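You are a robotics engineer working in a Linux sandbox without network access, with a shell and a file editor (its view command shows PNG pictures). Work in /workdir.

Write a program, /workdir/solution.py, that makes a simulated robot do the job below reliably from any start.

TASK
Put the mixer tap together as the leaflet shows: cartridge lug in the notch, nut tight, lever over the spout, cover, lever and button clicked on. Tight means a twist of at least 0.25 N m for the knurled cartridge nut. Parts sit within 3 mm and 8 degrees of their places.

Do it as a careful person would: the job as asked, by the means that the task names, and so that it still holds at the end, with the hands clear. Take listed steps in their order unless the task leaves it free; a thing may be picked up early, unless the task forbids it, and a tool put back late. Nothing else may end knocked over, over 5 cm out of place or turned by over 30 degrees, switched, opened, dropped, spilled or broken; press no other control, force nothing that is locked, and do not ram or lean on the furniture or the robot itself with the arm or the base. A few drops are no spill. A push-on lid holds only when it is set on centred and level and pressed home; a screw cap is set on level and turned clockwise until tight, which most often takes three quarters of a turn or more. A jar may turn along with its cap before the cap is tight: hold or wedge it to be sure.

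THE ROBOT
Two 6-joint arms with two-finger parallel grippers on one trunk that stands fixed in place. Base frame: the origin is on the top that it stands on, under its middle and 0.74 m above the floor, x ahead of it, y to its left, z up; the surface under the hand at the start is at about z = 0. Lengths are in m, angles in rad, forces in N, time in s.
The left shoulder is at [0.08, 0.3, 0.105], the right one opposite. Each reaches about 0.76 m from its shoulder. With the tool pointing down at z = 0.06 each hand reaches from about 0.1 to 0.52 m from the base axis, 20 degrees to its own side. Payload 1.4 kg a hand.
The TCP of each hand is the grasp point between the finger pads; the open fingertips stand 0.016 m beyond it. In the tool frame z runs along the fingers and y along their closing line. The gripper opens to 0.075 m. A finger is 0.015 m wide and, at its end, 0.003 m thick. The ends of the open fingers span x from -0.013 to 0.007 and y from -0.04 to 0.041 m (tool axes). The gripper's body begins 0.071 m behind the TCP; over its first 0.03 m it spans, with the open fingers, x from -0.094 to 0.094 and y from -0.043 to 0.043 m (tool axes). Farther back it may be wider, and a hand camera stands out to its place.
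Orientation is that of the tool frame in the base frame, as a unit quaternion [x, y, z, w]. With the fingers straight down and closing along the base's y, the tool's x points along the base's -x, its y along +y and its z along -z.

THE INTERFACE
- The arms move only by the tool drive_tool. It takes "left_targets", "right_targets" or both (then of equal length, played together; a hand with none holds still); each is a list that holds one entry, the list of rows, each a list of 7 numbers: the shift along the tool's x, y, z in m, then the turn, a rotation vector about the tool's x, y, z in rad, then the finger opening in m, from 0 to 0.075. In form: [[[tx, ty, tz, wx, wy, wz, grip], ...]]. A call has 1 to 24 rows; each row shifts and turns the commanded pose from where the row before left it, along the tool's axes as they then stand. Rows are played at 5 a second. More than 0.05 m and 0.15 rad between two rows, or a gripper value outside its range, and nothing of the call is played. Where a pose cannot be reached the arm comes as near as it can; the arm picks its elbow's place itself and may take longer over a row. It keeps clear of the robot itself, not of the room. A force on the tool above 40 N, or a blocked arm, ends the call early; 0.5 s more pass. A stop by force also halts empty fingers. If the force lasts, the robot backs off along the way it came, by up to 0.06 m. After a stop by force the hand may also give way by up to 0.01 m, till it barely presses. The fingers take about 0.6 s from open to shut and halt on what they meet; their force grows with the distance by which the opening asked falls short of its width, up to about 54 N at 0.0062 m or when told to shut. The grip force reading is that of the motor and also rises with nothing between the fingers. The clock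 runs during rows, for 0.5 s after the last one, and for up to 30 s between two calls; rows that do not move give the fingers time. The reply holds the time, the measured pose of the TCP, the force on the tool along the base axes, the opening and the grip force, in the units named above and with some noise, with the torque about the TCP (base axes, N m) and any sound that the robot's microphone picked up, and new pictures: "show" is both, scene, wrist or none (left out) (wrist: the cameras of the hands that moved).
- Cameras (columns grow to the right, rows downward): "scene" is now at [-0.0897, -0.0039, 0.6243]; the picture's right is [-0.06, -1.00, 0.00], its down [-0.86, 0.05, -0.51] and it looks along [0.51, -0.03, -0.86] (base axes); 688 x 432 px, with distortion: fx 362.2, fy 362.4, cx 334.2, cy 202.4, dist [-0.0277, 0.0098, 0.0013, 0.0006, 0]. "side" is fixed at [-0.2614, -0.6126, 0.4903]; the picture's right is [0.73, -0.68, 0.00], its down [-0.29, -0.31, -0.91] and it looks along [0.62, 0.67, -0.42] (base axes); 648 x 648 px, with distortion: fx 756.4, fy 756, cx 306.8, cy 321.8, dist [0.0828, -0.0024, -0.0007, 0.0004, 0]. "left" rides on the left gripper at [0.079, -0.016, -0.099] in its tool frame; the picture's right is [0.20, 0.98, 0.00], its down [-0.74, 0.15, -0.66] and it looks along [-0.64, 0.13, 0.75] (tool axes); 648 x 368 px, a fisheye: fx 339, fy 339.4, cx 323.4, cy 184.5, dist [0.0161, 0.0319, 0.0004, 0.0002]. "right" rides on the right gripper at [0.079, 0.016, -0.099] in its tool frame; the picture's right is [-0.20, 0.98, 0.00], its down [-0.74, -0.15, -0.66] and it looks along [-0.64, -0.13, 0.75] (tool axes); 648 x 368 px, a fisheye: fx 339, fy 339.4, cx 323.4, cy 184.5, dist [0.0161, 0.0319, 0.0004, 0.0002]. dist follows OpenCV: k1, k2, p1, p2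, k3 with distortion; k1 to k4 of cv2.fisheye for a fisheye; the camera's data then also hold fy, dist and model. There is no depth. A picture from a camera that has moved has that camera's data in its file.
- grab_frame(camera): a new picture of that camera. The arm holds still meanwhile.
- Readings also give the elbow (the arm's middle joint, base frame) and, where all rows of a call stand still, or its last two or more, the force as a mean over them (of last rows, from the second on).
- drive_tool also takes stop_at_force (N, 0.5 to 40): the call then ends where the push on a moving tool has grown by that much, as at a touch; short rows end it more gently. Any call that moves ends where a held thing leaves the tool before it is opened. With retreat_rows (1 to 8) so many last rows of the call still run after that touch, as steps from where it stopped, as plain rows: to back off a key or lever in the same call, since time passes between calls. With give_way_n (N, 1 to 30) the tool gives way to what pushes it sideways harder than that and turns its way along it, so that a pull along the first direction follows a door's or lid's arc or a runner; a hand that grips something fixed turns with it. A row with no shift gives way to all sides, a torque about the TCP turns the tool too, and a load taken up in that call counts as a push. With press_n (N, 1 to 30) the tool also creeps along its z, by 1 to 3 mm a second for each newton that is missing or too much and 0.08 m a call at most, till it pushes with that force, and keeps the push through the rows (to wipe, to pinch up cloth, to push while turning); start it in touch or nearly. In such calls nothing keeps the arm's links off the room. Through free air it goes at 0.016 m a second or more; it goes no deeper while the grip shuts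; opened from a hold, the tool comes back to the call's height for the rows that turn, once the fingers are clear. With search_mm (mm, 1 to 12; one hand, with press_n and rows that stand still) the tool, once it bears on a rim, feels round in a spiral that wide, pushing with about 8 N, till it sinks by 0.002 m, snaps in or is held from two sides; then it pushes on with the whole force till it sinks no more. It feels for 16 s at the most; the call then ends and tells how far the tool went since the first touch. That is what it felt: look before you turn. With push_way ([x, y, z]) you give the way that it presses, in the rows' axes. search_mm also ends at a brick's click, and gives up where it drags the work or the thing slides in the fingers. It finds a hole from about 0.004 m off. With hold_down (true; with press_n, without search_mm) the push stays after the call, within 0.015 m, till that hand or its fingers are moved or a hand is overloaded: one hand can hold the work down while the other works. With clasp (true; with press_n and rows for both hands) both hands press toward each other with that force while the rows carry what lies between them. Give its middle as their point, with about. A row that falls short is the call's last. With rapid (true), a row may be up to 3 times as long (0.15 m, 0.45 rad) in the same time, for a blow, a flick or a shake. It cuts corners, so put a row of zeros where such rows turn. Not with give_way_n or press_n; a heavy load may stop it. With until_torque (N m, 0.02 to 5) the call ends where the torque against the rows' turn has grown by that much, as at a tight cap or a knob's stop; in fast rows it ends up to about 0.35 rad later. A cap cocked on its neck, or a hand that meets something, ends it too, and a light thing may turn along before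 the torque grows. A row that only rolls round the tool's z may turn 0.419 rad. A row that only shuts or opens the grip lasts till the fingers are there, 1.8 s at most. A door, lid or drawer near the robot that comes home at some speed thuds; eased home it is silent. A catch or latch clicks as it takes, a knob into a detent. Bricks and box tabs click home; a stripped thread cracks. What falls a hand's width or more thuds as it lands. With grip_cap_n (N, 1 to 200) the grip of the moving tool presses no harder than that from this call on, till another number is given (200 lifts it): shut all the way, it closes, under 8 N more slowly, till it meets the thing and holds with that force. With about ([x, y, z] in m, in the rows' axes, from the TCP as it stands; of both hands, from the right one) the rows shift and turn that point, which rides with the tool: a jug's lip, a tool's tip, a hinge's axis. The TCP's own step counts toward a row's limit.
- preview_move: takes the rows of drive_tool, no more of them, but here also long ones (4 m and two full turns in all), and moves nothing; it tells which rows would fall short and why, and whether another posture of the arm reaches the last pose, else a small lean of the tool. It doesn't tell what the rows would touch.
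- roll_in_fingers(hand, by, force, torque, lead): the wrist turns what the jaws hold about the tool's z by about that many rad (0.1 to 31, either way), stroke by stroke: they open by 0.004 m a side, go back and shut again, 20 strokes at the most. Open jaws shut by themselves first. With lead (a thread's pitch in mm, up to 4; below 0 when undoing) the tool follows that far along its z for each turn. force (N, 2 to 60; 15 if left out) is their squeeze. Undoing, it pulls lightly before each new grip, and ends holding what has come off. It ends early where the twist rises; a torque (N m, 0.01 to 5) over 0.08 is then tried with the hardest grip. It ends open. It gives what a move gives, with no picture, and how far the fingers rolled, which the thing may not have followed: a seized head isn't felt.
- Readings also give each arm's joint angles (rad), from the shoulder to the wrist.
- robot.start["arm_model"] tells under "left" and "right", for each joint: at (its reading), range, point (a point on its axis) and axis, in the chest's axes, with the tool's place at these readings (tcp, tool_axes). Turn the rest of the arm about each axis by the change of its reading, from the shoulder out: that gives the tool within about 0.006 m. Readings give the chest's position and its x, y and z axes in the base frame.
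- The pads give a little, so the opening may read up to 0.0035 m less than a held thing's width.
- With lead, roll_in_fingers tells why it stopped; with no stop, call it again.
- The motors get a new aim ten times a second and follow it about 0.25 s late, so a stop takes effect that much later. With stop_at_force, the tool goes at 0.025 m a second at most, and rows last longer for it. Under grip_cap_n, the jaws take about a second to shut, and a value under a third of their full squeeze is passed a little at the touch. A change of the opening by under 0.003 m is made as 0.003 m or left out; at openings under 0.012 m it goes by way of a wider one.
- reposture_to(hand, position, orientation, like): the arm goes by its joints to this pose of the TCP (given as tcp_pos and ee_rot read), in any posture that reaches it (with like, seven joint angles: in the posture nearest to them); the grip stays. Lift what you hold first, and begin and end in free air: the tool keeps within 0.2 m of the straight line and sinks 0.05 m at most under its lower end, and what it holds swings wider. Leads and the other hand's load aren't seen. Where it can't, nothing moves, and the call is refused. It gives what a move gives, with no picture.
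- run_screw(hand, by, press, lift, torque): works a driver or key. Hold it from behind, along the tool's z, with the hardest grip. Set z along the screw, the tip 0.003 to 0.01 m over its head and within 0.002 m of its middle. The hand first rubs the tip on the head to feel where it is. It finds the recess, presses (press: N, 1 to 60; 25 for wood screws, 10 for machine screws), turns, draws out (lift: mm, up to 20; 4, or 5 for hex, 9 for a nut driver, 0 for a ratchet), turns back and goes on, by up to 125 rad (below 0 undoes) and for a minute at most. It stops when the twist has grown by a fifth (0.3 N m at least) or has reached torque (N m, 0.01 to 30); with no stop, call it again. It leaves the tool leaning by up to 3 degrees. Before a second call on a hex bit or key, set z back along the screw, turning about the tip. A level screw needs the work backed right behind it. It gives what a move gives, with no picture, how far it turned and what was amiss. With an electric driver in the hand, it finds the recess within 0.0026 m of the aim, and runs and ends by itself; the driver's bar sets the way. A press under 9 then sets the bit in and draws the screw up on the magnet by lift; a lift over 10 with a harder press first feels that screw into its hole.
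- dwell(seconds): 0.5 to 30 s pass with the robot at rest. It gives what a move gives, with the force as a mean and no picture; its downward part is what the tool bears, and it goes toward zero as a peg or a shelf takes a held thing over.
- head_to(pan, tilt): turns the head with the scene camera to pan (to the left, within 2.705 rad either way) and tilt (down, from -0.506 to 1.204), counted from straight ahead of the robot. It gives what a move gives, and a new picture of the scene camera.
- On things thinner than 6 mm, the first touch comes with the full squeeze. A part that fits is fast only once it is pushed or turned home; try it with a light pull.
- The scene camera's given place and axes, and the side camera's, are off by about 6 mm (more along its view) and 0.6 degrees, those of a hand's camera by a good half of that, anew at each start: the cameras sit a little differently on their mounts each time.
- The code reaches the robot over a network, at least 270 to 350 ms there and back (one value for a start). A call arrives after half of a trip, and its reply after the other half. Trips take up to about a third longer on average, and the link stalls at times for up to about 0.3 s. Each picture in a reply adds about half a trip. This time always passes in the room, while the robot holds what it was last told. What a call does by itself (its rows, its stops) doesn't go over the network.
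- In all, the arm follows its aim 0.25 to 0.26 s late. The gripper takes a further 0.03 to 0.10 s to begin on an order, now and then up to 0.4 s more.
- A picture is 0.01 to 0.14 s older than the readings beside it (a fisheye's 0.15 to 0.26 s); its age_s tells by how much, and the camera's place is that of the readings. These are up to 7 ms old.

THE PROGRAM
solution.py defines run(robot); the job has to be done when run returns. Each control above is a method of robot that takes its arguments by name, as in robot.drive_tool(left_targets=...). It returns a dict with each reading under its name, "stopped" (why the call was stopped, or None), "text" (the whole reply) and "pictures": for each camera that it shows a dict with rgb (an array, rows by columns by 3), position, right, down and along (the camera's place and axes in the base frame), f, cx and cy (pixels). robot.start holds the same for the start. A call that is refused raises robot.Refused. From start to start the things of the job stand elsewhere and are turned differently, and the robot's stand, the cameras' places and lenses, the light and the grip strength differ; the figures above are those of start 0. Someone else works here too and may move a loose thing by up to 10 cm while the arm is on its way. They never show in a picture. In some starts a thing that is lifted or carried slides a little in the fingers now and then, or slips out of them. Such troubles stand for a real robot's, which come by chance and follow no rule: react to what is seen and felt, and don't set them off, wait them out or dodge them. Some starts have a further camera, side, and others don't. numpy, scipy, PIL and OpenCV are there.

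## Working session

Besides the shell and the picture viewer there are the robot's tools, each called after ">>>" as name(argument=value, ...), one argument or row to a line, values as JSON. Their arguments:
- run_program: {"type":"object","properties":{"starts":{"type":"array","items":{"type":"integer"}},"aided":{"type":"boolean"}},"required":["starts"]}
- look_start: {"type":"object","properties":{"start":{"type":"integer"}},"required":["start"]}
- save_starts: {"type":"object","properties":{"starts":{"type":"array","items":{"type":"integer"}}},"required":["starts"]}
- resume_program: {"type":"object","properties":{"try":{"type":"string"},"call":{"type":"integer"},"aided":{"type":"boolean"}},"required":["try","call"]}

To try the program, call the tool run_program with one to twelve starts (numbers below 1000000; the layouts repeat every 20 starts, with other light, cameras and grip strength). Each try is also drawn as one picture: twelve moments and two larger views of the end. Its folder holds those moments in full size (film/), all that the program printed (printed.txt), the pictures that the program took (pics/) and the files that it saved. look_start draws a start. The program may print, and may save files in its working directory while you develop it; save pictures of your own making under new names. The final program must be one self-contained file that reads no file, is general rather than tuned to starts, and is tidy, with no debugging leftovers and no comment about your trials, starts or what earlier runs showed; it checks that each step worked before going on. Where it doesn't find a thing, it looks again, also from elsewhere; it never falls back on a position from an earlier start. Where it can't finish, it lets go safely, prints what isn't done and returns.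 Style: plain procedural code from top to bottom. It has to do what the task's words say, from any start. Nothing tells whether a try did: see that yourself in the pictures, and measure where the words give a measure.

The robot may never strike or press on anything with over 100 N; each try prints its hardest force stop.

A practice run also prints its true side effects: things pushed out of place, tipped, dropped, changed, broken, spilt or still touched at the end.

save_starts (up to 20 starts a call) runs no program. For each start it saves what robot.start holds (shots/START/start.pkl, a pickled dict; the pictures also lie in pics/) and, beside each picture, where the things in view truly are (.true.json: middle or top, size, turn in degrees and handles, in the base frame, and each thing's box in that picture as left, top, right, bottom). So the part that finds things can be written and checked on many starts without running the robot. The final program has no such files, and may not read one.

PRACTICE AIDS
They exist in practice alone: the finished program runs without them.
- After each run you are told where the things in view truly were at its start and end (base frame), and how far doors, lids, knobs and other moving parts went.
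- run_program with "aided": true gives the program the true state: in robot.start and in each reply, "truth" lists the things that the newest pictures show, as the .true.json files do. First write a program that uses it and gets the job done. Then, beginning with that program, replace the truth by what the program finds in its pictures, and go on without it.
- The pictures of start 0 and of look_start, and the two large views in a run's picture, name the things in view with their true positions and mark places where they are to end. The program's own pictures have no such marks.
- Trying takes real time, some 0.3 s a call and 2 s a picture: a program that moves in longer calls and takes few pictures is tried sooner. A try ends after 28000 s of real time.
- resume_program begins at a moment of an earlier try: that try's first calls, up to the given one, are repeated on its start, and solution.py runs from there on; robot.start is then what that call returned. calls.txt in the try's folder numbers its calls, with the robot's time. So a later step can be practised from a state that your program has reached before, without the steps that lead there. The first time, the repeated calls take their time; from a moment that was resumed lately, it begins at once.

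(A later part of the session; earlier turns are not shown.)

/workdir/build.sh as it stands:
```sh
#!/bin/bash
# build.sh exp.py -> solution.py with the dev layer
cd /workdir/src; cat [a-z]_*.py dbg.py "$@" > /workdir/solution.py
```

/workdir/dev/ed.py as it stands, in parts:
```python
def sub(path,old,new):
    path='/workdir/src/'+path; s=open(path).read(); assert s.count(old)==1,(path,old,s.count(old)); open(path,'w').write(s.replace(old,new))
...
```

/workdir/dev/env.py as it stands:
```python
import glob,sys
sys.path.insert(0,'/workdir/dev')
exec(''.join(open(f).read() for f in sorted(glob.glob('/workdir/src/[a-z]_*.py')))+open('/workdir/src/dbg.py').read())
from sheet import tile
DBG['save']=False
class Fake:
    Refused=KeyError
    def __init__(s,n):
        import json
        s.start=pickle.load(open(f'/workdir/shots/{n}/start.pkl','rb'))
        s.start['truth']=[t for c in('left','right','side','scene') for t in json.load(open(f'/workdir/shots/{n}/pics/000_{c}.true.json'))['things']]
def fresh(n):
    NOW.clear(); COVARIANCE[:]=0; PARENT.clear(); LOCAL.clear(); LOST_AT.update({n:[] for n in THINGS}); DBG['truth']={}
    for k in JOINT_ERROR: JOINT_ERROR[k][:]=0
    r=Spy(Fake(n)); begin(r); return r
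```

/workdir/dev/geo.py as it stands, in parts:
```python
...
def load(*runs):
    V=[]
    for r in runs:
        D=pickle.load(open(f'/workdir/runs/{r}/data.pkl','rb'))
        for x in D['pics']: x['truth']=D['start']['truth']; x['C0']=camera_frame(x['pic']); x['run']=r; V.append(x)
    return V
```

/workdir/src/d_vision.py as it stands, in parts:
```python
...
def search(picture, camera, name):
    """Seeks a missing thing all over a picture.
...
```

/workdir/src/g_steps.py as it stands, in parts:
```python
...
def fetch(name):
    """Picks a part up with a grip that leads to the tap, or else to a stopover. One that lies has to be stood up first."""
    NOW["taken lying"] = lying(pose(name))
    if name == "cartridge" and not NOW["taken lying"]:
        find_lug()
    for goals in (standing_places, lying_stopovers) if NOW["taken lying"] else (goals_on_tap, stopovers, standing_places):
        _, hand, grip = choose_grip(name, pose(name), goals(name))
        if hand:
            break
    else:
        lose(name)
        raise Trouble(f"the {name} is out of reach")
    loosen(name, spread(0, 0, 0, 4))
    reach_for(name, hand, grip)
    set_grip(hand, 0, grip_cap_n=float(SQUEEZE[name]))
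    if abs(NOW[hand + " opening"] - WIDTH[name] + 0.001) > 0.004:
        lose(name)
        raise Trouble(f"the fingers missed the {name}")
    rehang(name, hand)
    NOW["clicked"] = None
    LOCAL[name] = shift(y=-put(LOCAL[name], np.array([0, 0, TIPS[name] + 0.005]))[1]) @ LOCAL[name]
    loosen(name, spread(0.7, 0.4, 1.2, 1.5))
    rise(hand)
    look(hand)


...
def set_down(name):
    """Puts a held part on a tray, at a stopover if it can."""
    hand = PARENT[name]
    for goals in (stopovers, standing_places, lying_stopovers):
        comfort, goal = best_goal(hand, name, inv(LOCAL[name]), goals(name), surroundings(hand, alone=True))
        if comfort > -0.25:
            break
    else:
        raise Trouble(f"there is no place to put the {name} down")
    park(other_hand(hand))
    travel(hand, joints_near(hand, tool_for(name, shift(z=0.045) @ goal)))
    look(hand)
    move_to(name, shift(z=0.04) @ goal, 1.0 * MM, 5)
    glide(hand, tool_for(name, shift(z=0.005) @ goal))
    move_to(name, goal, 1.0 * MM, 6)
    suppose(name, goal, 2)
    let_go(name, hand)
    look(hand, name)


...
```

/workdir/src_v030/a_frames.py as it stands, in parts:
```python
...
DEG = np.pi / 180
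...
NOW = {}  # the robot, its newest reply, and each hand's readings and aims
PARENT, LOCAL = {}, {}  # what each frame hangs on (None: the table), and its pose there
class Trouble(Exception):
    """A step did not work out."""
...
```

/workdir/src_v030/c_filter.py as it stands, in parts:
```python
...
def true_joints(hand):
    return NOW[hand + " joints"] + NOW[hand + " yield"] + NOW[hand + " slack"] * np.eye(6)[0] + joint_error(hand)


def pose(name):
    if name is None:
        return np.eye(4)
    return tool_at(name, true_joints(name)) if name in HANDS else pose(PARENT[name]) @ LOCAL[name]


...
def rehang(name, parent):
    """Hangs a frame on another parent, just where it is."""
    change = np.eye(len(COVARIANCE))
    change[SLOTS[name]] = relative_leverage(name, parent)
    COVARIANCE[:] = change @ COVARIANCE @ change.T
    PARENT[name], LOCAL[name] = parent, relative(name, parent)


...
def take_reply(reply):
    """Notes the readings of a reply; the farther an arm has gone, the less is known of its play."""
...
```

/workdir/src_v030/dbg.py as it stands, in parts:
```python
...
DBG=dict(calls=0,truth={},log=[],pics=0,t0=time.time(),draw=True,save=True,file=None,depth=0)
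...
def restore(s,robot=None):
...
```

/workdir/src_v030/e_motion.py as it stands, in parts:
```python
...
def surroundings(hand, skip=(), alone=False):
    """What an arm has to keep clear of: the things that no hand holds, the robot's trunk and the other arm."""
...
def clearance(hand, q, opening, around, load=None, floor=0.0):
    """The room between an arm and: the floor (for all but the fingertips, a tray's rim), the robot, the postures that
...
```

```bash
cd /workdir; cat > /tmp/e.py <<'EOF'
exec(open('/workdir/dev/ed.py').read())
sub('g_steps.py','''    rehang(name, hand)
    NOW["clicked"] = None
''','''    rehang(name, hand)
    NOW["clicked"], NOW["taken with"] = None, pose(hand)
''')
sub('g_steps.py','''    """Puts a held part on a tray, at a stopover if it can."""
''','''    """Puts a held part on a tray, at a stopover if it can, or else back where it was taken."""
''')
sub('g_steps.py','''        raise Trouble(f"there is no place to put the {name} down")
''','''        goal = NOW["taken with"] @ LOCAL[name]
''')
EOF
python3 /tmp/e.py; grep -n "^c4[5-7][0-9] " runs/030_start122/log.txt | cut -c1-170; cat > /tmp/t.py <<'EOF'
exec(open("/workdir/dev/env.py").read()); DBG['mute']=1
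import re
k=int([re.search(r'pic (\d+)',l).group(1) for l in open('/workdir/runs/030_start122/log.txt') if ' pic ' in l and int(l.split()[0][1:])<=466][-1])
p=pickle.load(open(f'/workdir/runs/030_start122/dbg/{k:03d}.pkl','rb')); restore(p['state'])
for e in pickle.load(open('/workdir/runs/030_start122/log.pkl','rb')):
    if 458<=e['call']<=468 and 'left_joint angles' in e['r']:
        take_reply(e['r']); q=true_joints('right'); c=clearance('right',q,0.024,surroundings('right',skip=('button',)))
        print(e['call'],e['n'],len(e['k'].get('right_targets',[[]])[0]),(q/DEG).round(0),'aim',(e['aim']['right']/DEG).round(0),(c[:6]*1000).round(0),pose('right')[:3,3].round(3))
EOF
python3 /tmp/t.py
```

```text
279:c452   -> rel [ -0.5   0.1 138.3] tilt 0.2 yaw 0.0 F [-0.4, -1.3, -1.3] w 0.041
280:c452   push_home lever
281:c453     bear 10 2 rel [ -0.7   1.4 137.7] tilt 0.4 yaw -0.1 F [0.2, -0.2, 7.9] w 0.041
282:c454     bear 15 2 rel [ -0.5   1.2 137.5] tilt 0.6 yaw 0.1 F [-0.7, 0.3, 13.6] w 0.041
283:c455     ! drive_tool heard: snap
284:c455     bear 20 2 rel [ -0.5   1.7 136.4] tilt 0.9 yaw 0.0 F [-2.4, -1.1, 18.4] w 0.041
285:c456     bear 10.0 1 rel [ -0.5   0.5 136.8] tilt 0.5 yaw 0.1 F [0.4, 0.8, 8.1] w 0.041
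286:c457     bear 0 1 rel [ -0.4  -0.7 137.3] tilt 0.2 yaw 0.1 F [-0.8, -3.3, -6.0] w 0.041
287:c457   -> rel [ -0.4  -0.7 137.3] tilt 0.2 yaw 0.1 F [-0.8, -3.3, -6.0] w 0.041
288:c459   confirm lever right 0.138
289:c460     pic 61 right 0.1s: left tr 0.84/57|cover 0.66/34|lever 0.71/101
290:c460   -> rel [  0.1   0.4 137.7] tilt 0.1 yaw 0.3 F [-1.0, 0.7, 0.5] w 0.0748
291:c460 == fit_part('button',): sim 750s real 1065s cpu 40s pics 62
292:c460 fit_part button
293:c461   pic 62 scene 0.1s: left tr 0.83/91|right t 0.81/53|tap 0.74/152|cover 0.72/76|lever 0.75/141
294:c461   fetch button
295:c461     grip button right lean 25 yaw 13
296:c463     pic 63 right 0.1s: right t 0.84/54|tap 0.56/82|button 0.77/65|rod 0.69/52
297:c465     pic 64 right 0.2s: right t 0.84/47|tap 0.36/40|button 0.60/65|rod 0.60/12
298:c466     ! drive_tool right hand out of reach, approached as far as the arm can: row 1 (row 1: the arm would meet the robot's body; short by 0.02 m and 0.07 rad)
299:c466   TROUBLE fit_part button the right arm was stopped (out of reach)
300:c466 back_off left
301:c466 back_off right
302:c469 == fit_part('button',): sim 764s real 1078s cpu 41s pics 65
303:c469 fit_part button
304:c470   pic 65 scene 0.1s: left tr 0.84/91|right t 0.84/73|tap 0.72/158|cover 0.72/74|lever 0.72/141|button 0.74/64|rod 0.77/59
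305:c470   fetch button
306:c470     grip button right lean 25 yaw 23
307:c473     pic 66 right 0.1s: right t 0.84/57|tap 0.57/142|cover 0.64/48|lever 0.67/22|button 0.76/64
308:c475     pic 67 right 0.3s: right t 0.81/53|tap 0.54/135|cover 0.53/35|lever 0.37/12|button 0.70/64
458 drive_tool 2 [ 48.  19.  75.  62.  -5. -12.] aim [ 48.  18.  75.  70.  -5. -10.] [ 148.  165.  141. 1000.  204.   36.] [ 0.31 -0.    0.16]
459 drive_tool 6 [ 48.  21.  60.  74.  -5. -12.] aim [ 48.  22.  60.  81.  -5. -10.] [ 198.  162.  118. 1000.  232.   86.] [0.31 0.   0.21]
462 drive_tool 15 [ -2. -22. 136.  43.   7.  14.] aim [ -3. -22. 136.  49.   6.  16.] [  57.   40.   15. 1000.  196.  150.] [ 0.26 -0.3   0.07]
464 drive_tool 8 [ -2. -19. 144.  31.   7.  14.] aim [ -3. -19. 144.  38.   6.  16.] [  14.   16.   18. 1000.  168.  151.] [ 0.26 -0.3   0.03]
466 drive_tool 2 [ -3. -19. 144.  31.   7.  14.] aim [ -3. -19. 144.  38.   6.  16.] [  14.   16.   18. 1000.  168.  153.] [ 0.26 -0.31  0.03]
467 drive_tool 2 [ -3. -19. 144.  31.   7.  14.] aim [ -3. -19. 144.  38.   6.  16.] [  13.   16.   18. 1000.  168.  153.] [ 0.26 -0.31  0.03]
468 drive_tool 2 [ -3. -19. 144.  31.   7.  14.] aim [ -3. -19. 144.  38.   6.  16.] [  13.   15.   18. 1000.  168.  153.] [ 0.26 -0.31  0.03]
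```

```bash
cd /workdir; ./build.sh; python3 -c "exec(open('solution.py').read())"
```

```text
(no output)
```

>>> run_program(
  starts=[117,124,125,126,127,128,129,130,131,132,133,134],
  aided=false,
)

```text
start 117: the program ran to its end; ended at 1245 s after 671 calls; force stops 0; side effects: none; picture: runs/036_start117/film.png
truly, at the start (base frame, m): tap body middle [0.314, -0.034, 0.056], turned -97.0 degrees; seal plate middle [0.235, 0.135, 0.011], turned -90.0 degrees; tap cartridge middle [0.31, 0.203, 0.034], turned -180.0 degrees; waste rod middle [0.41, -0.355, 0.053], turned -90.0 degrees; knurled cartridge nut middle [0.4, 0.14, 0.017], turned -90.0 degrees; dome cover middle [0.395, -0.27, 0.024], turned -90.0 degrees; tap lever middle [0.267, -0.275, 0.021], turned -90.0 degrees; lever button middle [0.26, -0.355, 0.011], turned -90.0 degrees; green lever tray middle [0.32, -0.31, 0.02], turned -90.0 degrees; green cartridge tray middle [0.32, 0.17, 0.006], turned -90.0 degrees; mixer tap leaflet middle [0.567, -0.07, 0.133], turned -90.0 degrees
truly, at the end (base frame, m): tap body middle [0.314, -0.034, 0.056], turned -97.0 degrees; seal plate middle [0.339, -0.036, 0.09], turned -82.0 degrees; tap cartridge middle [0.34, -0.037, 0.125], turned -96.0 degrees; waste rod middle [0.382, -0.044, 0.083], turned -20.0 degrees; dome cover middle [0.338, -0.037, 0.119], turned 62.0 degrees; tap lever middle [0.307, -0.032, 0.154], turned -99.0 degrees; lever button middle [0.339, -0.037, 0.169], turned 39.0 degrees; green lever tray middle [0.32, -0.31, 0.02], turned -90.0 degrees; green cartridge tray middle [0.32, 0.17, 0.006], turned -90.0 degrees
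c113 LOSE cartridge [0.312, 0.206, 0.005] yaw 87 tilt 0 pic 35
c113 TROUBLE fit_part cartridge the cartridge is not where it was
c117 found cartridge [0.239, 0.224, 0.005] yaw 78 tilt 0 
c416 nut turns 3.03 twist 0.56
c431 SLID cover [ 2.9 -0.1  5.6  0.1  0.7 -0.1] 0.66 pic 70
c607 ! drive_tool stopped in row 5 (right hand): the held thing left the tool; the commanded pose is now the measured one
c608 LOSE rod [0.41, -0.355, 0.05] yaw -171 tilt 0 pic 90
c608 TROUBLE fit_part rod the rod slipped out of the fingers
c614 found rod [0.408, -0.355, 0.005] yaw 143 tilt 0 
c671 == end: sim 1245s real 2064s cpu 85s pics 103

start 124: the program ran to its end; ended at 928 s after 528 calls; force stops 0; side effects: none; picture: runs/036_start124/film.png
truly, at the start (base frame, m): tap body middle [0.381, -0.04, 0.056], turned -99.0 degrees; seal plate middle [0.282, 0.188, 0.011], turned -89.0 degrees; tap cartridge middle [0.356, 0.258, 0.034], turned -179.0 degrees; waste rod middle [0.46, -0.305, 0.053], turned -90.0 degrees; knurled cartridge nut middle [0.447, 0.195, 0.017], turned -89.0 degrees; dome cover middle [0.445, -0.22, 0.024], turned -90.0 degrees; tap lever middle [0.317, -0.225, 0.021], turned -90.0 degrees; lever button middle [0.31, -0.305, 0.011], turned -90.0 degrees; green lever tray middle [0.37, -0.26, 0.02], turned -90.0 degrees; green cartridge tray middle [0.367, 0.224, 0.006], turned -89.0 degrees; mixer tap leaflet middle [0.617, -0.02, 0.133], turned -90.0 degrees
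truly, at the end (base frame, m): tap body middle [0.381, -0.04, 0.056], turned -99.0 degrees; seal plate middle [0.406, -0.044, 0.09], turned -151.0 degrees; tap cartridge middle [0.407, -0.044, 0.125], turned -99.0 degrees; waste rod middle [0.448, -0.05, 0.083], turned -43.0 degrees; knurled cartridge nut middle [0.405, -0.044, 0.116], turned -39.0 degrees; dome cover middle [0.405, -0.044, 0.119], turned 4.0 degrees; tap lever middle [0.374, -0.039, 0.154], turned -99.0 degrees; lever button middle [0.406, -0.044, 0.169], turned -110.0 degrees; green lever tray middle [0.37, -0.26, 0.02], turned -90.0 degrees; green cartridge tray middle [0.367, 0.224, 0.006], turned -89.0 degrees
c111 LOSE nut [0.448, 0.195, 0.005] yaw 140 tilt 0 pic 24
c111 TROUBLE fit_part nut the nut is not where it was
c114 found nut [0.445, 0.252, 0.005] yaw -155 tilt 0 
c179 TROUBLE screw_nut there is no room to grip the nut
c267 nut turns 2.98 twist 0.59
c528 == end: sim 928s real 1577s cpu 50s pics 82

start 125: the program ran to its end; ended at 863 s after 521 calls; force stops 0; side effects: none; picture: runs/036_start125/film.png
truly, at the start (base frame, m): tap body middle [0.376, -0.026, 0.056], turned 59.0 degrees; seal plate middle [0.285, 0.185, 0.011], turned -90.0 degrees; tap cartridge middle [0.36, 0.253, 0.034], turned -180.0 degrees; waste rod middle [0.46, -0.305, 0.053], turned -90.0 degrees; knurled cartridge nut middle [0.45, 0.19, 0.017], turned -90.0 degrees; dome cover middle [0.445, -0.22, 0.024], turned -90.0 degrees; tap lever middle [0.317, -0.225, 0.021], turned -90.0 degrees; lever button middle [0.31, -0.305, 0.011], turned -90.0 degrees; green lever tray middle [0.37, -0.26, 0.02], turned -90.0 degrees; green cartridge tray middle [0.37, 0.22, 0.006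], turned -90.0 degrees; mixer tap leaflet middle [0.617, -0.02, 0.133], turned -90.0 degrees
truly, at the end (base frame, m): tap body middle [0.376, -0.026, 0.056], turned 59.0 degrees; seal plate middle [0.356, -0.013, 0.09], turned -162.0 degrees; tap cartridge middle [0.354, -0.012, 0.125], turned 58.0 degrees; waste rod middle [0.319, 0.009, 0.083], turned -34.0 degrees; knurled cartridge nut middle [0.356, -0.014, 0.116], turned -50.0 degrees; dome cover middle [0.356, -0.014, 0.119], turned 4.0 degrees; tap lever middle [0.383, -0.03, 0.154], turned 59.0 degrees; lever button middle [0.356, -0.013, 0.169], turned -41.0 degrees; green lever tray middle [0.37, -0.26, 0.02], turned -90.0 degrees; green cartridge tray middle [0.37, 0.22, 0.006], turned -90.0 degrees
c280 nut turns 2.98 twist 0.69
c365 TROUBLE fit_part lever no grip on the lever leads to the tap
c521 == end: sim 863s real 1552s cpu 58s pics 81

start 126: the program ran to its end; ended at 797 s after 453 calls; force stops 0; side effects: none; picture: runs/036_start126/film.png
truly, at the start (base frame, m): tap body middle [0.249, 0.032, 0.056], turned 156.0 degrees; seal plate middle [0.185, 0.235, 0.011], turned -90.0 degrees; tap cartridge middle [0.26, 0.303, 0.034], turned -180.0 degrees; waste rod middle [0.36, -0.255, 0.053], turned -90.0 degrees; knurled cartridge nut middle [0.35, 0.24, 0.017], turned -90.0 degrees; dome cover middle [0.345, -0.17, 0.024], turned -90.0 degrees; tap lever middle [0.217, -0.175, 0.021], turned -90.0 degrees; lever button middle [0.21, -0.255, 0.011], turned -90.0 degrees; green cartridge tray middle [0.27, 0.27, 0.006], turned -90.0 degrees; green lever tray middle [0.27, -0.21, 0.02], turned -90.0 degrees; mixer tap leaflet middle [0.52, 0.018,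 0.133], turned -90.0 degrees
truly, at the end (base frame, m): tap body middle [0.249, 0.032, 0.056], turned 156.0 degrees; seal plate middle [0.239, 0.01, 0.09], turned -69.0 degrees; tap cartridge middle [0.238, 0.009, 0.125], turned 155.0 degrees; waste rod middle [0.222, -0.029, 0.083], turned 12.0 degrees; knurled cartridge nut middle [0.239, 0.01, 0.116], turned -46.0 degrees; dome cover middle [0.239, 0.01, 0.119], turned 68.0 degrees; tap lever middle [0.252, 0.04, 0.154], turned 156.0 degrees; lever button middle [0.239, 0.011, 0.169], turned -92.0 degrees; green cartridge tray middle [0.27, 0.27, 0.006], turned -90.0 degrees; green lever tray middle [0.27, -0.21, 0.02], turned -90.0 degrees
c237 nut turns 2.97 twist 0.58
c307 ! drive_tool left hand out of reach, approached as far as the arm can: row 1 (row 1: the arm would meet the robot's body; short by 0.006 m and 0.017 rad)
c307 TROUBLE fit_part lever the left arm was stopped (out of reach)
c453 == end: sim 796s real 1346s cpu 51s pics 77

start 127: the program ran to its end; ended at 988 s after 592 calls; force stops 0; side effects: none; picture: runs/036_start127/film.png
truly, at the start (base frame, m): tap body middle [0.408, -0.129, 0.056], turned -180.0 degrees; seal plate middle [0.285, 0.085, 0.011], turned -90.0 degrees; tap cartridge middle [0.36, 0.153, 0.034], turned -180.0 degrees; waste rod middle [0.46, -0.405, 0.053], turned -90.0 degrees; knurled cartridge nut middle [0.45, 0.09, 0.017], turned -90.0 degrees; dome cover middle [0.445, -0.32, 0.024], turned -90.0 degrees; tap lever middle [0.317, -0.325, 0.021], turned -90.0 degrees; lever button middle [0.31, -0.405, 0.011], turned -90.0 degrees; green lever tray middle [0.37, -0.36, 0.02], turned -90.0 degrees; green cartridge tray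 middle [0.37, 0.12, 0.006], turned -90.0 degrees; mixer tap leaflet middle [0.62, -0.128, 0.133], turned -89.0 degrees; grey clip tray middle [0.57, -0.424, -0.189], turned -90.0 degrees; red sock clip middle [0.647, -0.372, -0.184], turned -90.0 degrees; green guest box lid flap middle [0.655, -0.182, -0.194], turned to -0.0 degrees (shut 90.0, open 0.0)
truly, at the end (base frame, m): tap body middle [0.408, -0.129, 0.056], turned -180.0 degrees; seal plate middle [0.408, -0.154, 0.09], turned -118.0 degrees; tap cartridge middle [0.408, -0.155, 0.125], turned -180.0 degrees; waste rod middle [0.409, -0.197, 0.083], turned 51.0 degrees; knurled cartridge nut middle [0.409, -0.153, 0.116], turned -33.0 degrees; dome cover middle [0.409, -0.153, 0.119], turned -58.0 degrees; tap lever middle [0.408, -0.121, 0.154], turned -180.0 degrees; lever button middle [0.408, -0.154, 0.169], turned -119.0 degrees; green lever tray middle [0.37, -0.36, 0.02], turned -90.0 degrees
truly, parts that move: green guest box lid flap turns from 90 (shut) to 0 (open) degrees: -0 at the start, -0 to -0 on the way, -0 at the end
c338 nut turns 2.99 twist 0.62
c423 TROUBLE fit_part lever no grip on the lever leads to the tap
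c592 == end: sim 988s real 1816s cpu 60s pics 82

start 128: the program ran to its end; ended at 874 s after 510 calls; force stops 0; side effects: none; picture: runs/036_start128/film.png
truly, at the start (base frame, m): tap body middle [0.249, 0.041, 0.056], turned -98.0 degrees; seal plate middle [0.185, 0.235, 0.011], turned -90.0 degrees; tap cartridge middle [0.26, 0.303, 0.034], turned -180.0 degrees; waste rod middle [0.36, -0.255, 0.053], turned -90.0 degrees; knurled cartridge nut middle [0.35, 0.24, 0.017], turned -90.0 degrees; dome cover middle [0.345, -0.17, 0.024], turned -90.0 degrees; tap lever middle [0.217, -0.175, 0.021], turned -90.0 degrees; lever button middle [0.21, -0.255, 0.011], turned -90.0 degrees; green cartridge tray middle [0.27, 0.27, 0.006], turned -90.0 degrees; green lever tray middle [0.27, -0.21, 0.02], turned -90.0 degrees; mixer tap leaflet middle [0.517, 0.03, 0.133], turned -90.0 degrees; lamp bar middle [0.2, 0.44, -0.16], turned -90.0 degrees; blue sleeve tray middle [0.47, 0.534, -0.189], turned -90.0 degrees; fluted sleeve middle [0.382, 0.579, -0.177], turned -90.0 degrees; fluted sleeve middle [0.47, 0.579, -0.177], turned -90.0 degrees; fluted sleeve middle [0.558, 0.579, -0.177], turned -90.0 degrees
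truly, at the end (base frame, m): tap body middle [0.248, 0.041, 0.056], turned -98.0 degrees; seal plate middle [0.273, 0.037, 0.09], turned -52.0 degrees; tap cartridge middle [0.274, 0.037, 0.125], turned -99.0 degrees; waste rod middle [0.316, 0.033, 0.083], turned -23.0 degrees; knurled cartridge nut middle [0.273, 0.037, 0.116], turned -30.0 degrees; dome cover middle [0.273, 0.037, 0.119], turned 38.0 degrees; tap lever middle [0.24, 0.042, 0.154], turned -98.0 degrees; lever button middle [0.272, 0.037, 0.169], turned -101.0 degrees; green cartridge tray middle [0.27, 0.27, 0.006], turned -90.0 degrees; green lever tray middle [0.27, -0.21, 0.02], turned -90.0 degrees
c65 LOSE cartridge [0.26, 0.304, 0.005] yaw -9 tilt 0 pic 15
c65 found cartridge [0.317, 0.334, 0.005] yaw 83 tilt 0 
c65 TROUBLE fit_part cartridge the cartridge is not where it was
c276 nut turns 2.98 twist 0.56
c510 == end: sim 874s real 1540s cpu 50s pics 76

start 129: the program ran to its end; ended at 867 s after 546 calls; force stops 0; side effects: none; picture: runs/036_start129/film.png
truly, at the start (base frame, m): tap body middle [0.236, -0.025, 0.056], turned -157.0 degrees; seal plate middle [0.185, 0.185, 0.011], turned -90.0 degrees; tap cartridge middle [0.26, 0.253, 0.034], turned -180.0 degrees; waste rod middle [0.36, -0.305, 0.053], turned -90.0 degrees; knurled cartridge nut middle [0.35, 0.19, 0.017], turned -90.0 degrees; dome cover middle [0.345, -0.22, 0.024], turned -90.0 degrees; tap lever middle [0.217, -0.225, 0.021], turned -90.0 degrees; lever button middle [0.21, -0.305, 0.011], turned -90.0 degrees; green lever tray middle [0.27, -0.26, 0.02], turned -90.0 degrees; green cartridge tray middle [0.27, 0.22, 0.006], turned -90.0 degrees; mixer tap leaflet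 middle [0.517, -0.02, 0.133], turned -90.0 degrees
truly, at the end (base frame, m): tap body middle [0.236, -0.025, 0.056], turned -157.0 degrees; seal plate middle [0.246, -0.048, 0.09], turned -155.0 degrees; tap cartridge middle [0.246, -0.049, 0.125], turned -158.0 degrees; waste rod middle [0.263, -0.088, 0.083], turned 57.0 degrees; knurled cartridge nut middle [0.246, -0.047, 0.116], turned -52.0 degrees; dome cover middle [0.246, -0.047, 0.119], turned 85.0 degrees; tap lever middle [0.233, -0.017, 0.154], turned -157.0 degrees; lever button middle [0.245, -0.047, 0.169], turned -109.0 degrees; green lever tray middle [0.27, -0.26, 0.02], turned -90.0 degrees; green cartridge tray middle [0.27, 0.22, 0.006], turned -90.0 degrees
c345 nut turns 2.98 twist 0.58
c546 == end: sim 867s real 1607s cpu 44s pics 73

start 130: the program ran to its end; ended at 903 s after 522 calls; force stops 0; side effects: none; picture: runs/036_start130/film.png
truly, at the start (base frame, m): tap body middle [0.391, -0.037, 0.056], turned 104.0 degrees; seal plate middle [0.285, 0.185, 0.011], turned -90.0 degrees; tap cartridge middle [0.36, 0.253, 0.034], turned -180.0 degrees; waste rod middle [0.46, -0.305, 0.053], turned -90.0 degrees; knurled cartridge nut middle [0.45, 0.19, 0.017], turned -90.0 degrees; dome cover middle [0.445, -0.22, 0.024], turned -90.0 degrees; tap lever middle [0.317, -0.225, 0.021], turned -90.0 degrees; lever button middle [0.31, -0.305, 0.011], turned -90.0 degrees; green lever tray middle [0.37, -0.26, 0.02], turned -90.0 degrees; green cartridge tray middle [0.37, 0.22, 0.006], turned -90.0 degrees; mixer tap leaflet middle [0.617, -0.02, 0.133], turned -90.0 degrees
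truly, at the end (base frame, m): tap body middle [0.391, -0.037, 0.056], turned 104.0 degrees; seal plate middle [0.368, -0.044, 0.09], turned -138.0 degrees; tap cartridge middle [0.366, -0.044, 0.125], turned 100.0 degrees; waste rod middle [0.326, -0.054, 0.083], turned -28.0 degrees; dome cover middle [0.368, -0.043, 0.119], turned 23.0 degrees; tap lever middle [0.399, -0.035, 0.154], turned 104.0 degrees; lever button middle [0.367, -0.043, 0.169], turned -107.0 degrees; green lever tray middle [0.37, -0.26, 0.02], turned -90.0 degrees; green cartridge tray middle [0.37, 0.22, 0.006], turned -90.0 degrees
c114 LOSE nut [0.45, 0.19, 0.005] yaw 155 tilt 0 pic 24
c114 TROUBLE fit_part nut the nut is not where it was
c117 found nut [0.435, 0.244, 0.005] yaw 180 tilt 0 
c294 nut turns 2.99 twist 0.68
c387 TROUBLE fit_part lever no grip on the lever leads to the tap
c493 SLID rod [0. 0. 0. 0. 0. 0.] 0.00 pic 80
c522 == end: sim 902s real 1620s cpu 61s pics 83

start 131: the program ran to its end; ended at 882 s after 510 calls; force stops 0; side effects: none; picture: runs/036_start131/film.png
truly, at the start (base frame, m): tap body middle [0.266, -0.013, 0.056], turned -50.0 degrees; seal plate middle [0.185, 0.185, 0.011], turned -90.0 degrees; tap cartridge middle [0.26, 0.253, 0.034], turned -180.0 degrees; waste rod middle [0.36, -0.305, 0.053], turned -90.0 degrees; knurled cartridge nut middle [0.35, 0.19, 0.017], turned -90.0 degrees; dome cover middle [0.345, -0.22, 0.024], turned -90.0 degrees; tap lever middle [0.217, -0.225, 0.021], turned -90.0 degrees; lever button middle [0.21, -0.305, 0.011], turned -90.0 degrees; green lever tray middle [0.27, -0.26, 0.02], turned -90.0 degrees; green cartridge tray middle [0.27, 0.22, 0.006], turned -90.0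 degrees; mixer tap leaflet middle [0.517, -0.02, 0.133], turned -90.0 degrees
truly, at the end (base frame, m): tap body middle [0.266, -0.013, 0.056], turned -50.0 degrees; seal plate middle [0.284, 0.003, 0.09], turned 173.0 degrees; tap cartridge middle [0.285, 0.004, 0.125], turned -48.0 degrees; waste rod middle [0.317, 0.031, 0.083], turned 9.0 degrees; knurled cartridge nut middle [0.284, 0.003, 0.116], turned -81.0 degrees; dome cover middle [0.284, 0.003, 0.119], turned 10.0 degrees; tap lever middle [0.26, -0.018, 0.154], turned -50.0 degrees; lever button middle [0.284, 0.003, 0.169], turned -104.0 degrees; green lever tray middle [0.27, -0.26, 0.02], turned -90.0 degrees; green cartridge tray middle [0.27, 0.22, 0.006], turned -90.0 degrees
c80 TROUBLE fit_part cartridge no grip on the cartridge leads to the tap
c306 nut turns 3.02 twist 0.57
c479 SLID rod [0. 0. 0. 0. 0. 0.] 0.00 pic 83
c510 == end: sim 882s real 1569s cpu 80s pics 87

start 132: the program ran to its end; ended at 781 s after 443 calls; force stops 0; side effects: none; picture: runs/036_start132/film.png
truly, at the start (base frame, m): tap body middle [0.287, -0.015, 0.056], turned 166.0 degrees; seal plate middle [0.185, 0.185, 0.011], turned -90.0 degrees; tap cartridge middle [0.26, 0.253, 0.034], turned -180.0 degrees; waste rod middle [0.36, -0.305, 0.053], turned -90.0 degrees; knurled cartridge nut middle [0.35, 0.19, 0.017], turned -90.0 degrees; dome cover middle [0.345, -0.22, 0.024], turned -90.0 degrees; tap lever middle [0.217, -0.225, 0.021], turned -90.0 degrees; lever button middle [0.21, -0.305, 0.011], turned -90.0 degrees; green lever tray middle [0.27, -0.26, 0.02], turned -90.0 degrees; green cartridge tray middle [0.27, 0.22, 0.006], turned -90.0 degrees; mixer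 tap leaflet middle [0.517, -0.02, 0.133], turned -90.0 degrees
truly, at the end (base frame, m): tap body middle [0.287, -0.015, 0.056], turned 166.0 degrees; seal plate middle [0.281, -0.039, 0.09], turned -175.0 degrees; tap cartridge middle [0.281, -0.04, 0.125], turned 162.0 degrees; waste rod middle [0.27, -0.08, 0.083], turned 29.0 degrees; knurled cartridge nut middle [0.281, -0.039, 0.116], turned -56.0 degrees; dome cover middle [0.281, -0.039, 0.119], turned 9.0 degrees; tap lever middle [0.289, -0.007, 0.154], turned 167.0 degrees; lever button middle [0.282, -0.038, 0.169], turned -97.0 degrees; green lever tray middle [0.27, -0.26, 0.02], turned -90.0 degrees; green cartridge tray middle [0.27, 0.22, 0.006], turned -90.0 degrees
c218 nut turns 2.98 twist 0.6
c303 TROUBLE fit_part lever no grip on the lever leads to the tap
c418 SLID rod [0. 0. 0. 0. 0. 0.] 0.00 pic 76
c443 == end: sim 781s real 1343s cpu 59s pics 79

start 133: the program ran to its end; ended at 907 s after 266 calls; force stops 0; side effects: none; picture: runs/036_start133/film.png
truly, at the start (base frame, m): tap body middle [0.368, 0.007, 0.056], turned -90.0 degrees; seal plate middle [0.285, 0.185, 0.011], turned -90.0 degrees; tap cartridge middle [0.36, 0.253, 0.034], turned -180.0 degrees; waste rod middle [0.46, -0.305, 0.053], turned -90.0 degrees; knurled cartridge nut middle [0.45, 0.19, 0.017], turned -90.0 degrees; dome cover middle [0.445, -0.22, 0.024], turned -90.0 degrees; tap lever middle [0.317, -0.225, 0.021], turned -90.0 degrees; lever button middle [0.31, -0.305, 0.011], turned -90.0 degrees; green lever tray middle [0.37, -0.26, 0.02], turned -90.0 degrees; green cartridge tray middle [0.37, 0.22, 0.006], turned -90.0 degrees; mixer tap leaflet middle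 [0.617, -0.02, 0.133], turned -90.0 degrees; blue sleeve tray middle [0.57, 0.484, -0.189], turned -90.0 degrees
truly, at the end (base frame, m): tap body middle [0.368, 0.007, 0.056], turned -90.0 degrees; seal plate middle [0.392, 0.007, 0.09], turned -116.0 degrees; tap cartridge middle [0.197, 0.246, 0.016], turned 71.0 degrees; waste rod middle [0.46, -0.305, 0.053], turned -90.0 degrees; knurled cartridge nut middle [0.45, 0.19, 0.017], turned -90.0 degrees; dome cover middle [0.445, -0.22, 0.024], turned -90.0 degrees; tap lever middle [0.317, -0.225, 0.021], turned -90.0 degrees; lever button middle [0.31, -0.305, 0.011], turned -90.0 degrees; green lever tray middle [0.37, -0.26, 0.02], turned -90.0 degrees; green cartridge tray middle [0.37, 0.22, 0.006], turned -90.0 degrees
c77 ! drive_tool stopped in row 6 (left hand): the held thing left the tool; the commanded pose is now the measured one
c78 LOSE cartridge [0.268, 0.261, 0.048] yaw 101 tilt 0 pic 20
c78 TROUBLE fit_part cartridge the cartridge slipped out of the fingers
c82 found cartridge [0.225, 0.239, 0.019] yaw 175 tilt 93 
c82 LOSE cartridge [0.225, 0.239, 0.019] yaw 175 tilt 93 pic 22
c82 TROUBLE fit_part cartridge the cartridge is out of reach
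c86 found cartridge [0.227, 0.238, 0.018] yaw 26 tilt 88 
c86 LOSE cartridge [0.227, 0.238, 0.018] yaw 26 tilt 88 pic 24
c86 TROUBLE fit_part cartridge the cartridge is out of reach
c89 found cartridge [0.226, 0.238, 0.018] yaw -49 tilt 87 
c89 LOSE cartridge [0.226, 0.238, 0.018] yaw -49 tilt 87 pic 26
c89 TROUBLE fit_part cartridge the cartridge is out of reach
c96 found cartridge [0.226, 0.239, 0.018] yaw -78 tilt 88 
c96 LOSE cartridge [0.226, 0.239, 0.018] yaw -78 tilt 88 pic 28
c96 TROUBLE fit_part cartridge the cartridge is out of reach
c102 found cartridge [0.226, 0.238, 0.019] yaw -34 tilt 88 
c102 LOSE cartridge [0.226, 0.238, 0.019] yaw -34 tilt 88 pic 31
c102 TROUBLE fit_part cartridge the cartridge is out of reach
c128 TROUBLE fit_part cartridge the cartridge is not to be found
c157 TROUBLE fit_part cartridge the cartridge is not to be found
c182 TROUBLE fit_part cartridge the cartridge is not to be found
c210 TROUBLE fit_part cartridge the cartridge is not to be found
c237 TROUBLE fit_part cartridge the cartridge is not to be found
c265 TROUBLE fit_part cartridge the cartridge is not to be found
Not done: cartridge, nut, cover, lever, button, rod, since the cartridge is not to be found.
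c266 == end: sim 907s real 1174s cpu 249s pics 92

start 134: the program ran to its end; ended at 927 s after 530 calls; force stops 0; side effects: none; picture: runs/036_start134/film.png
truly, at the start (base frame, m): tap body middle [0.256, -0.029, 0.056], turned -115.0 degrees; seal plate middle [0.181, 0.186, 0.011], turned -90.0 degrees; tap cartridge middle [0.256, 0.254, 0.034], turned 180.0 degrees; waste rod middle [0.36, -0.305, 0.053], turned -90.0 degrees; knurled cartridge nut middle [0.346, 0.191, 0.017], turned -90.0 degrees; dome cover middle [0.345, -0.22, 0.024], turned -90.0 degrees; tap lever middle [0.217, -0.225, 0.021], turned -90.0 degrees; lever button middle [0.21, -0.305, 0.011], turned -90.0 degrees; green lever tray middle [0.27, -0.26, 0.02], turned -90.0 degrees; green cartridge tray middle [0.266, 0.221, 0.006], turned -90.0 degrees; mixer tap leaflet middle [0.517, -0.02, 0.133], turned -90.0 degrees
truly, at the end (base frame, m): tap body middle [0.256, -0.028, 0.056], turned -115.0 degrees; seal plate middle [0.278, -0.038, 0.09], turned -165.0 degrees; tap cartridge middle [0.279, -0.039, 0.125], turned -114.0 degrees; waste rod middle [0.317, -0.058, 0.083], turned -40.0 degrees; knurled cartridge nut middle [0.278, -0.039, 0.116], turned -62.0 degrees; dome cover middle [0.278, -0.039, 0.119], turned 15.0 degrees; tap lever middle [0.248, -0.025, 0.154], turned -114.0 degrees; lever button middle [0.278, -0.038, 0.169], turned 45.0 degrees; green lever tray middle [0.27, -0.26, 0.02], turned -90.0 degrees; green cartridge tray middle [0.266, 0.221, 0.006], turned -90.0 degrees
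c23 LOSE cartridge [0.256, 0.253, 0.005] yaw 90 tilt 0 pic 8
c30 found cartridge [0.239, 0.166, 0.005] yaw 94 tilt 0 
c299 nut turns 3.02 twist 0.55
c530 == end: sim 926s real 1673s cpu 53s pics 74
```

```bash
cd /workdir; ls; ls src; wc -l src/*.py; cat build.sh; ls runs | tail -15
```

```text
build.sh
dev
pics
runs
shots
solution.py
src
src_v019
src_v023
src_v026
src_v028
src_v030
start0
a_frames.py
b_shapes.py
c_filter.py
d_vision.py
dbg.py
e_motion.py
f_plan.py
g_steps.py
x1.py
x2.py
x3.py
  168 src/a_frames.py
  160 src/b_shapes.py
  170 src/c_filter.py
  374 src/d_vision.py
  130 src/dbg.py
  269 src/e_motion.py
  145 src/f_plan.py
  478 src/g_steps.py
   25 src/x1.py
   32 src/x2.py
   37 src/x3.py
 1988 total
#!/bin/bash
# build.sh exp.py -> solution.py with the dev layer
cd /workdir/src; cat [a-z]_*.py dbg.py "$@" > /workdir/solution.py
030_start121
030_start122
030_start123
036_start117
036_start124
036_start125
036_start126
036_start127
036_start128
036_start129
036_start130
036_start131
036_start132
036_start133
036_start134
```

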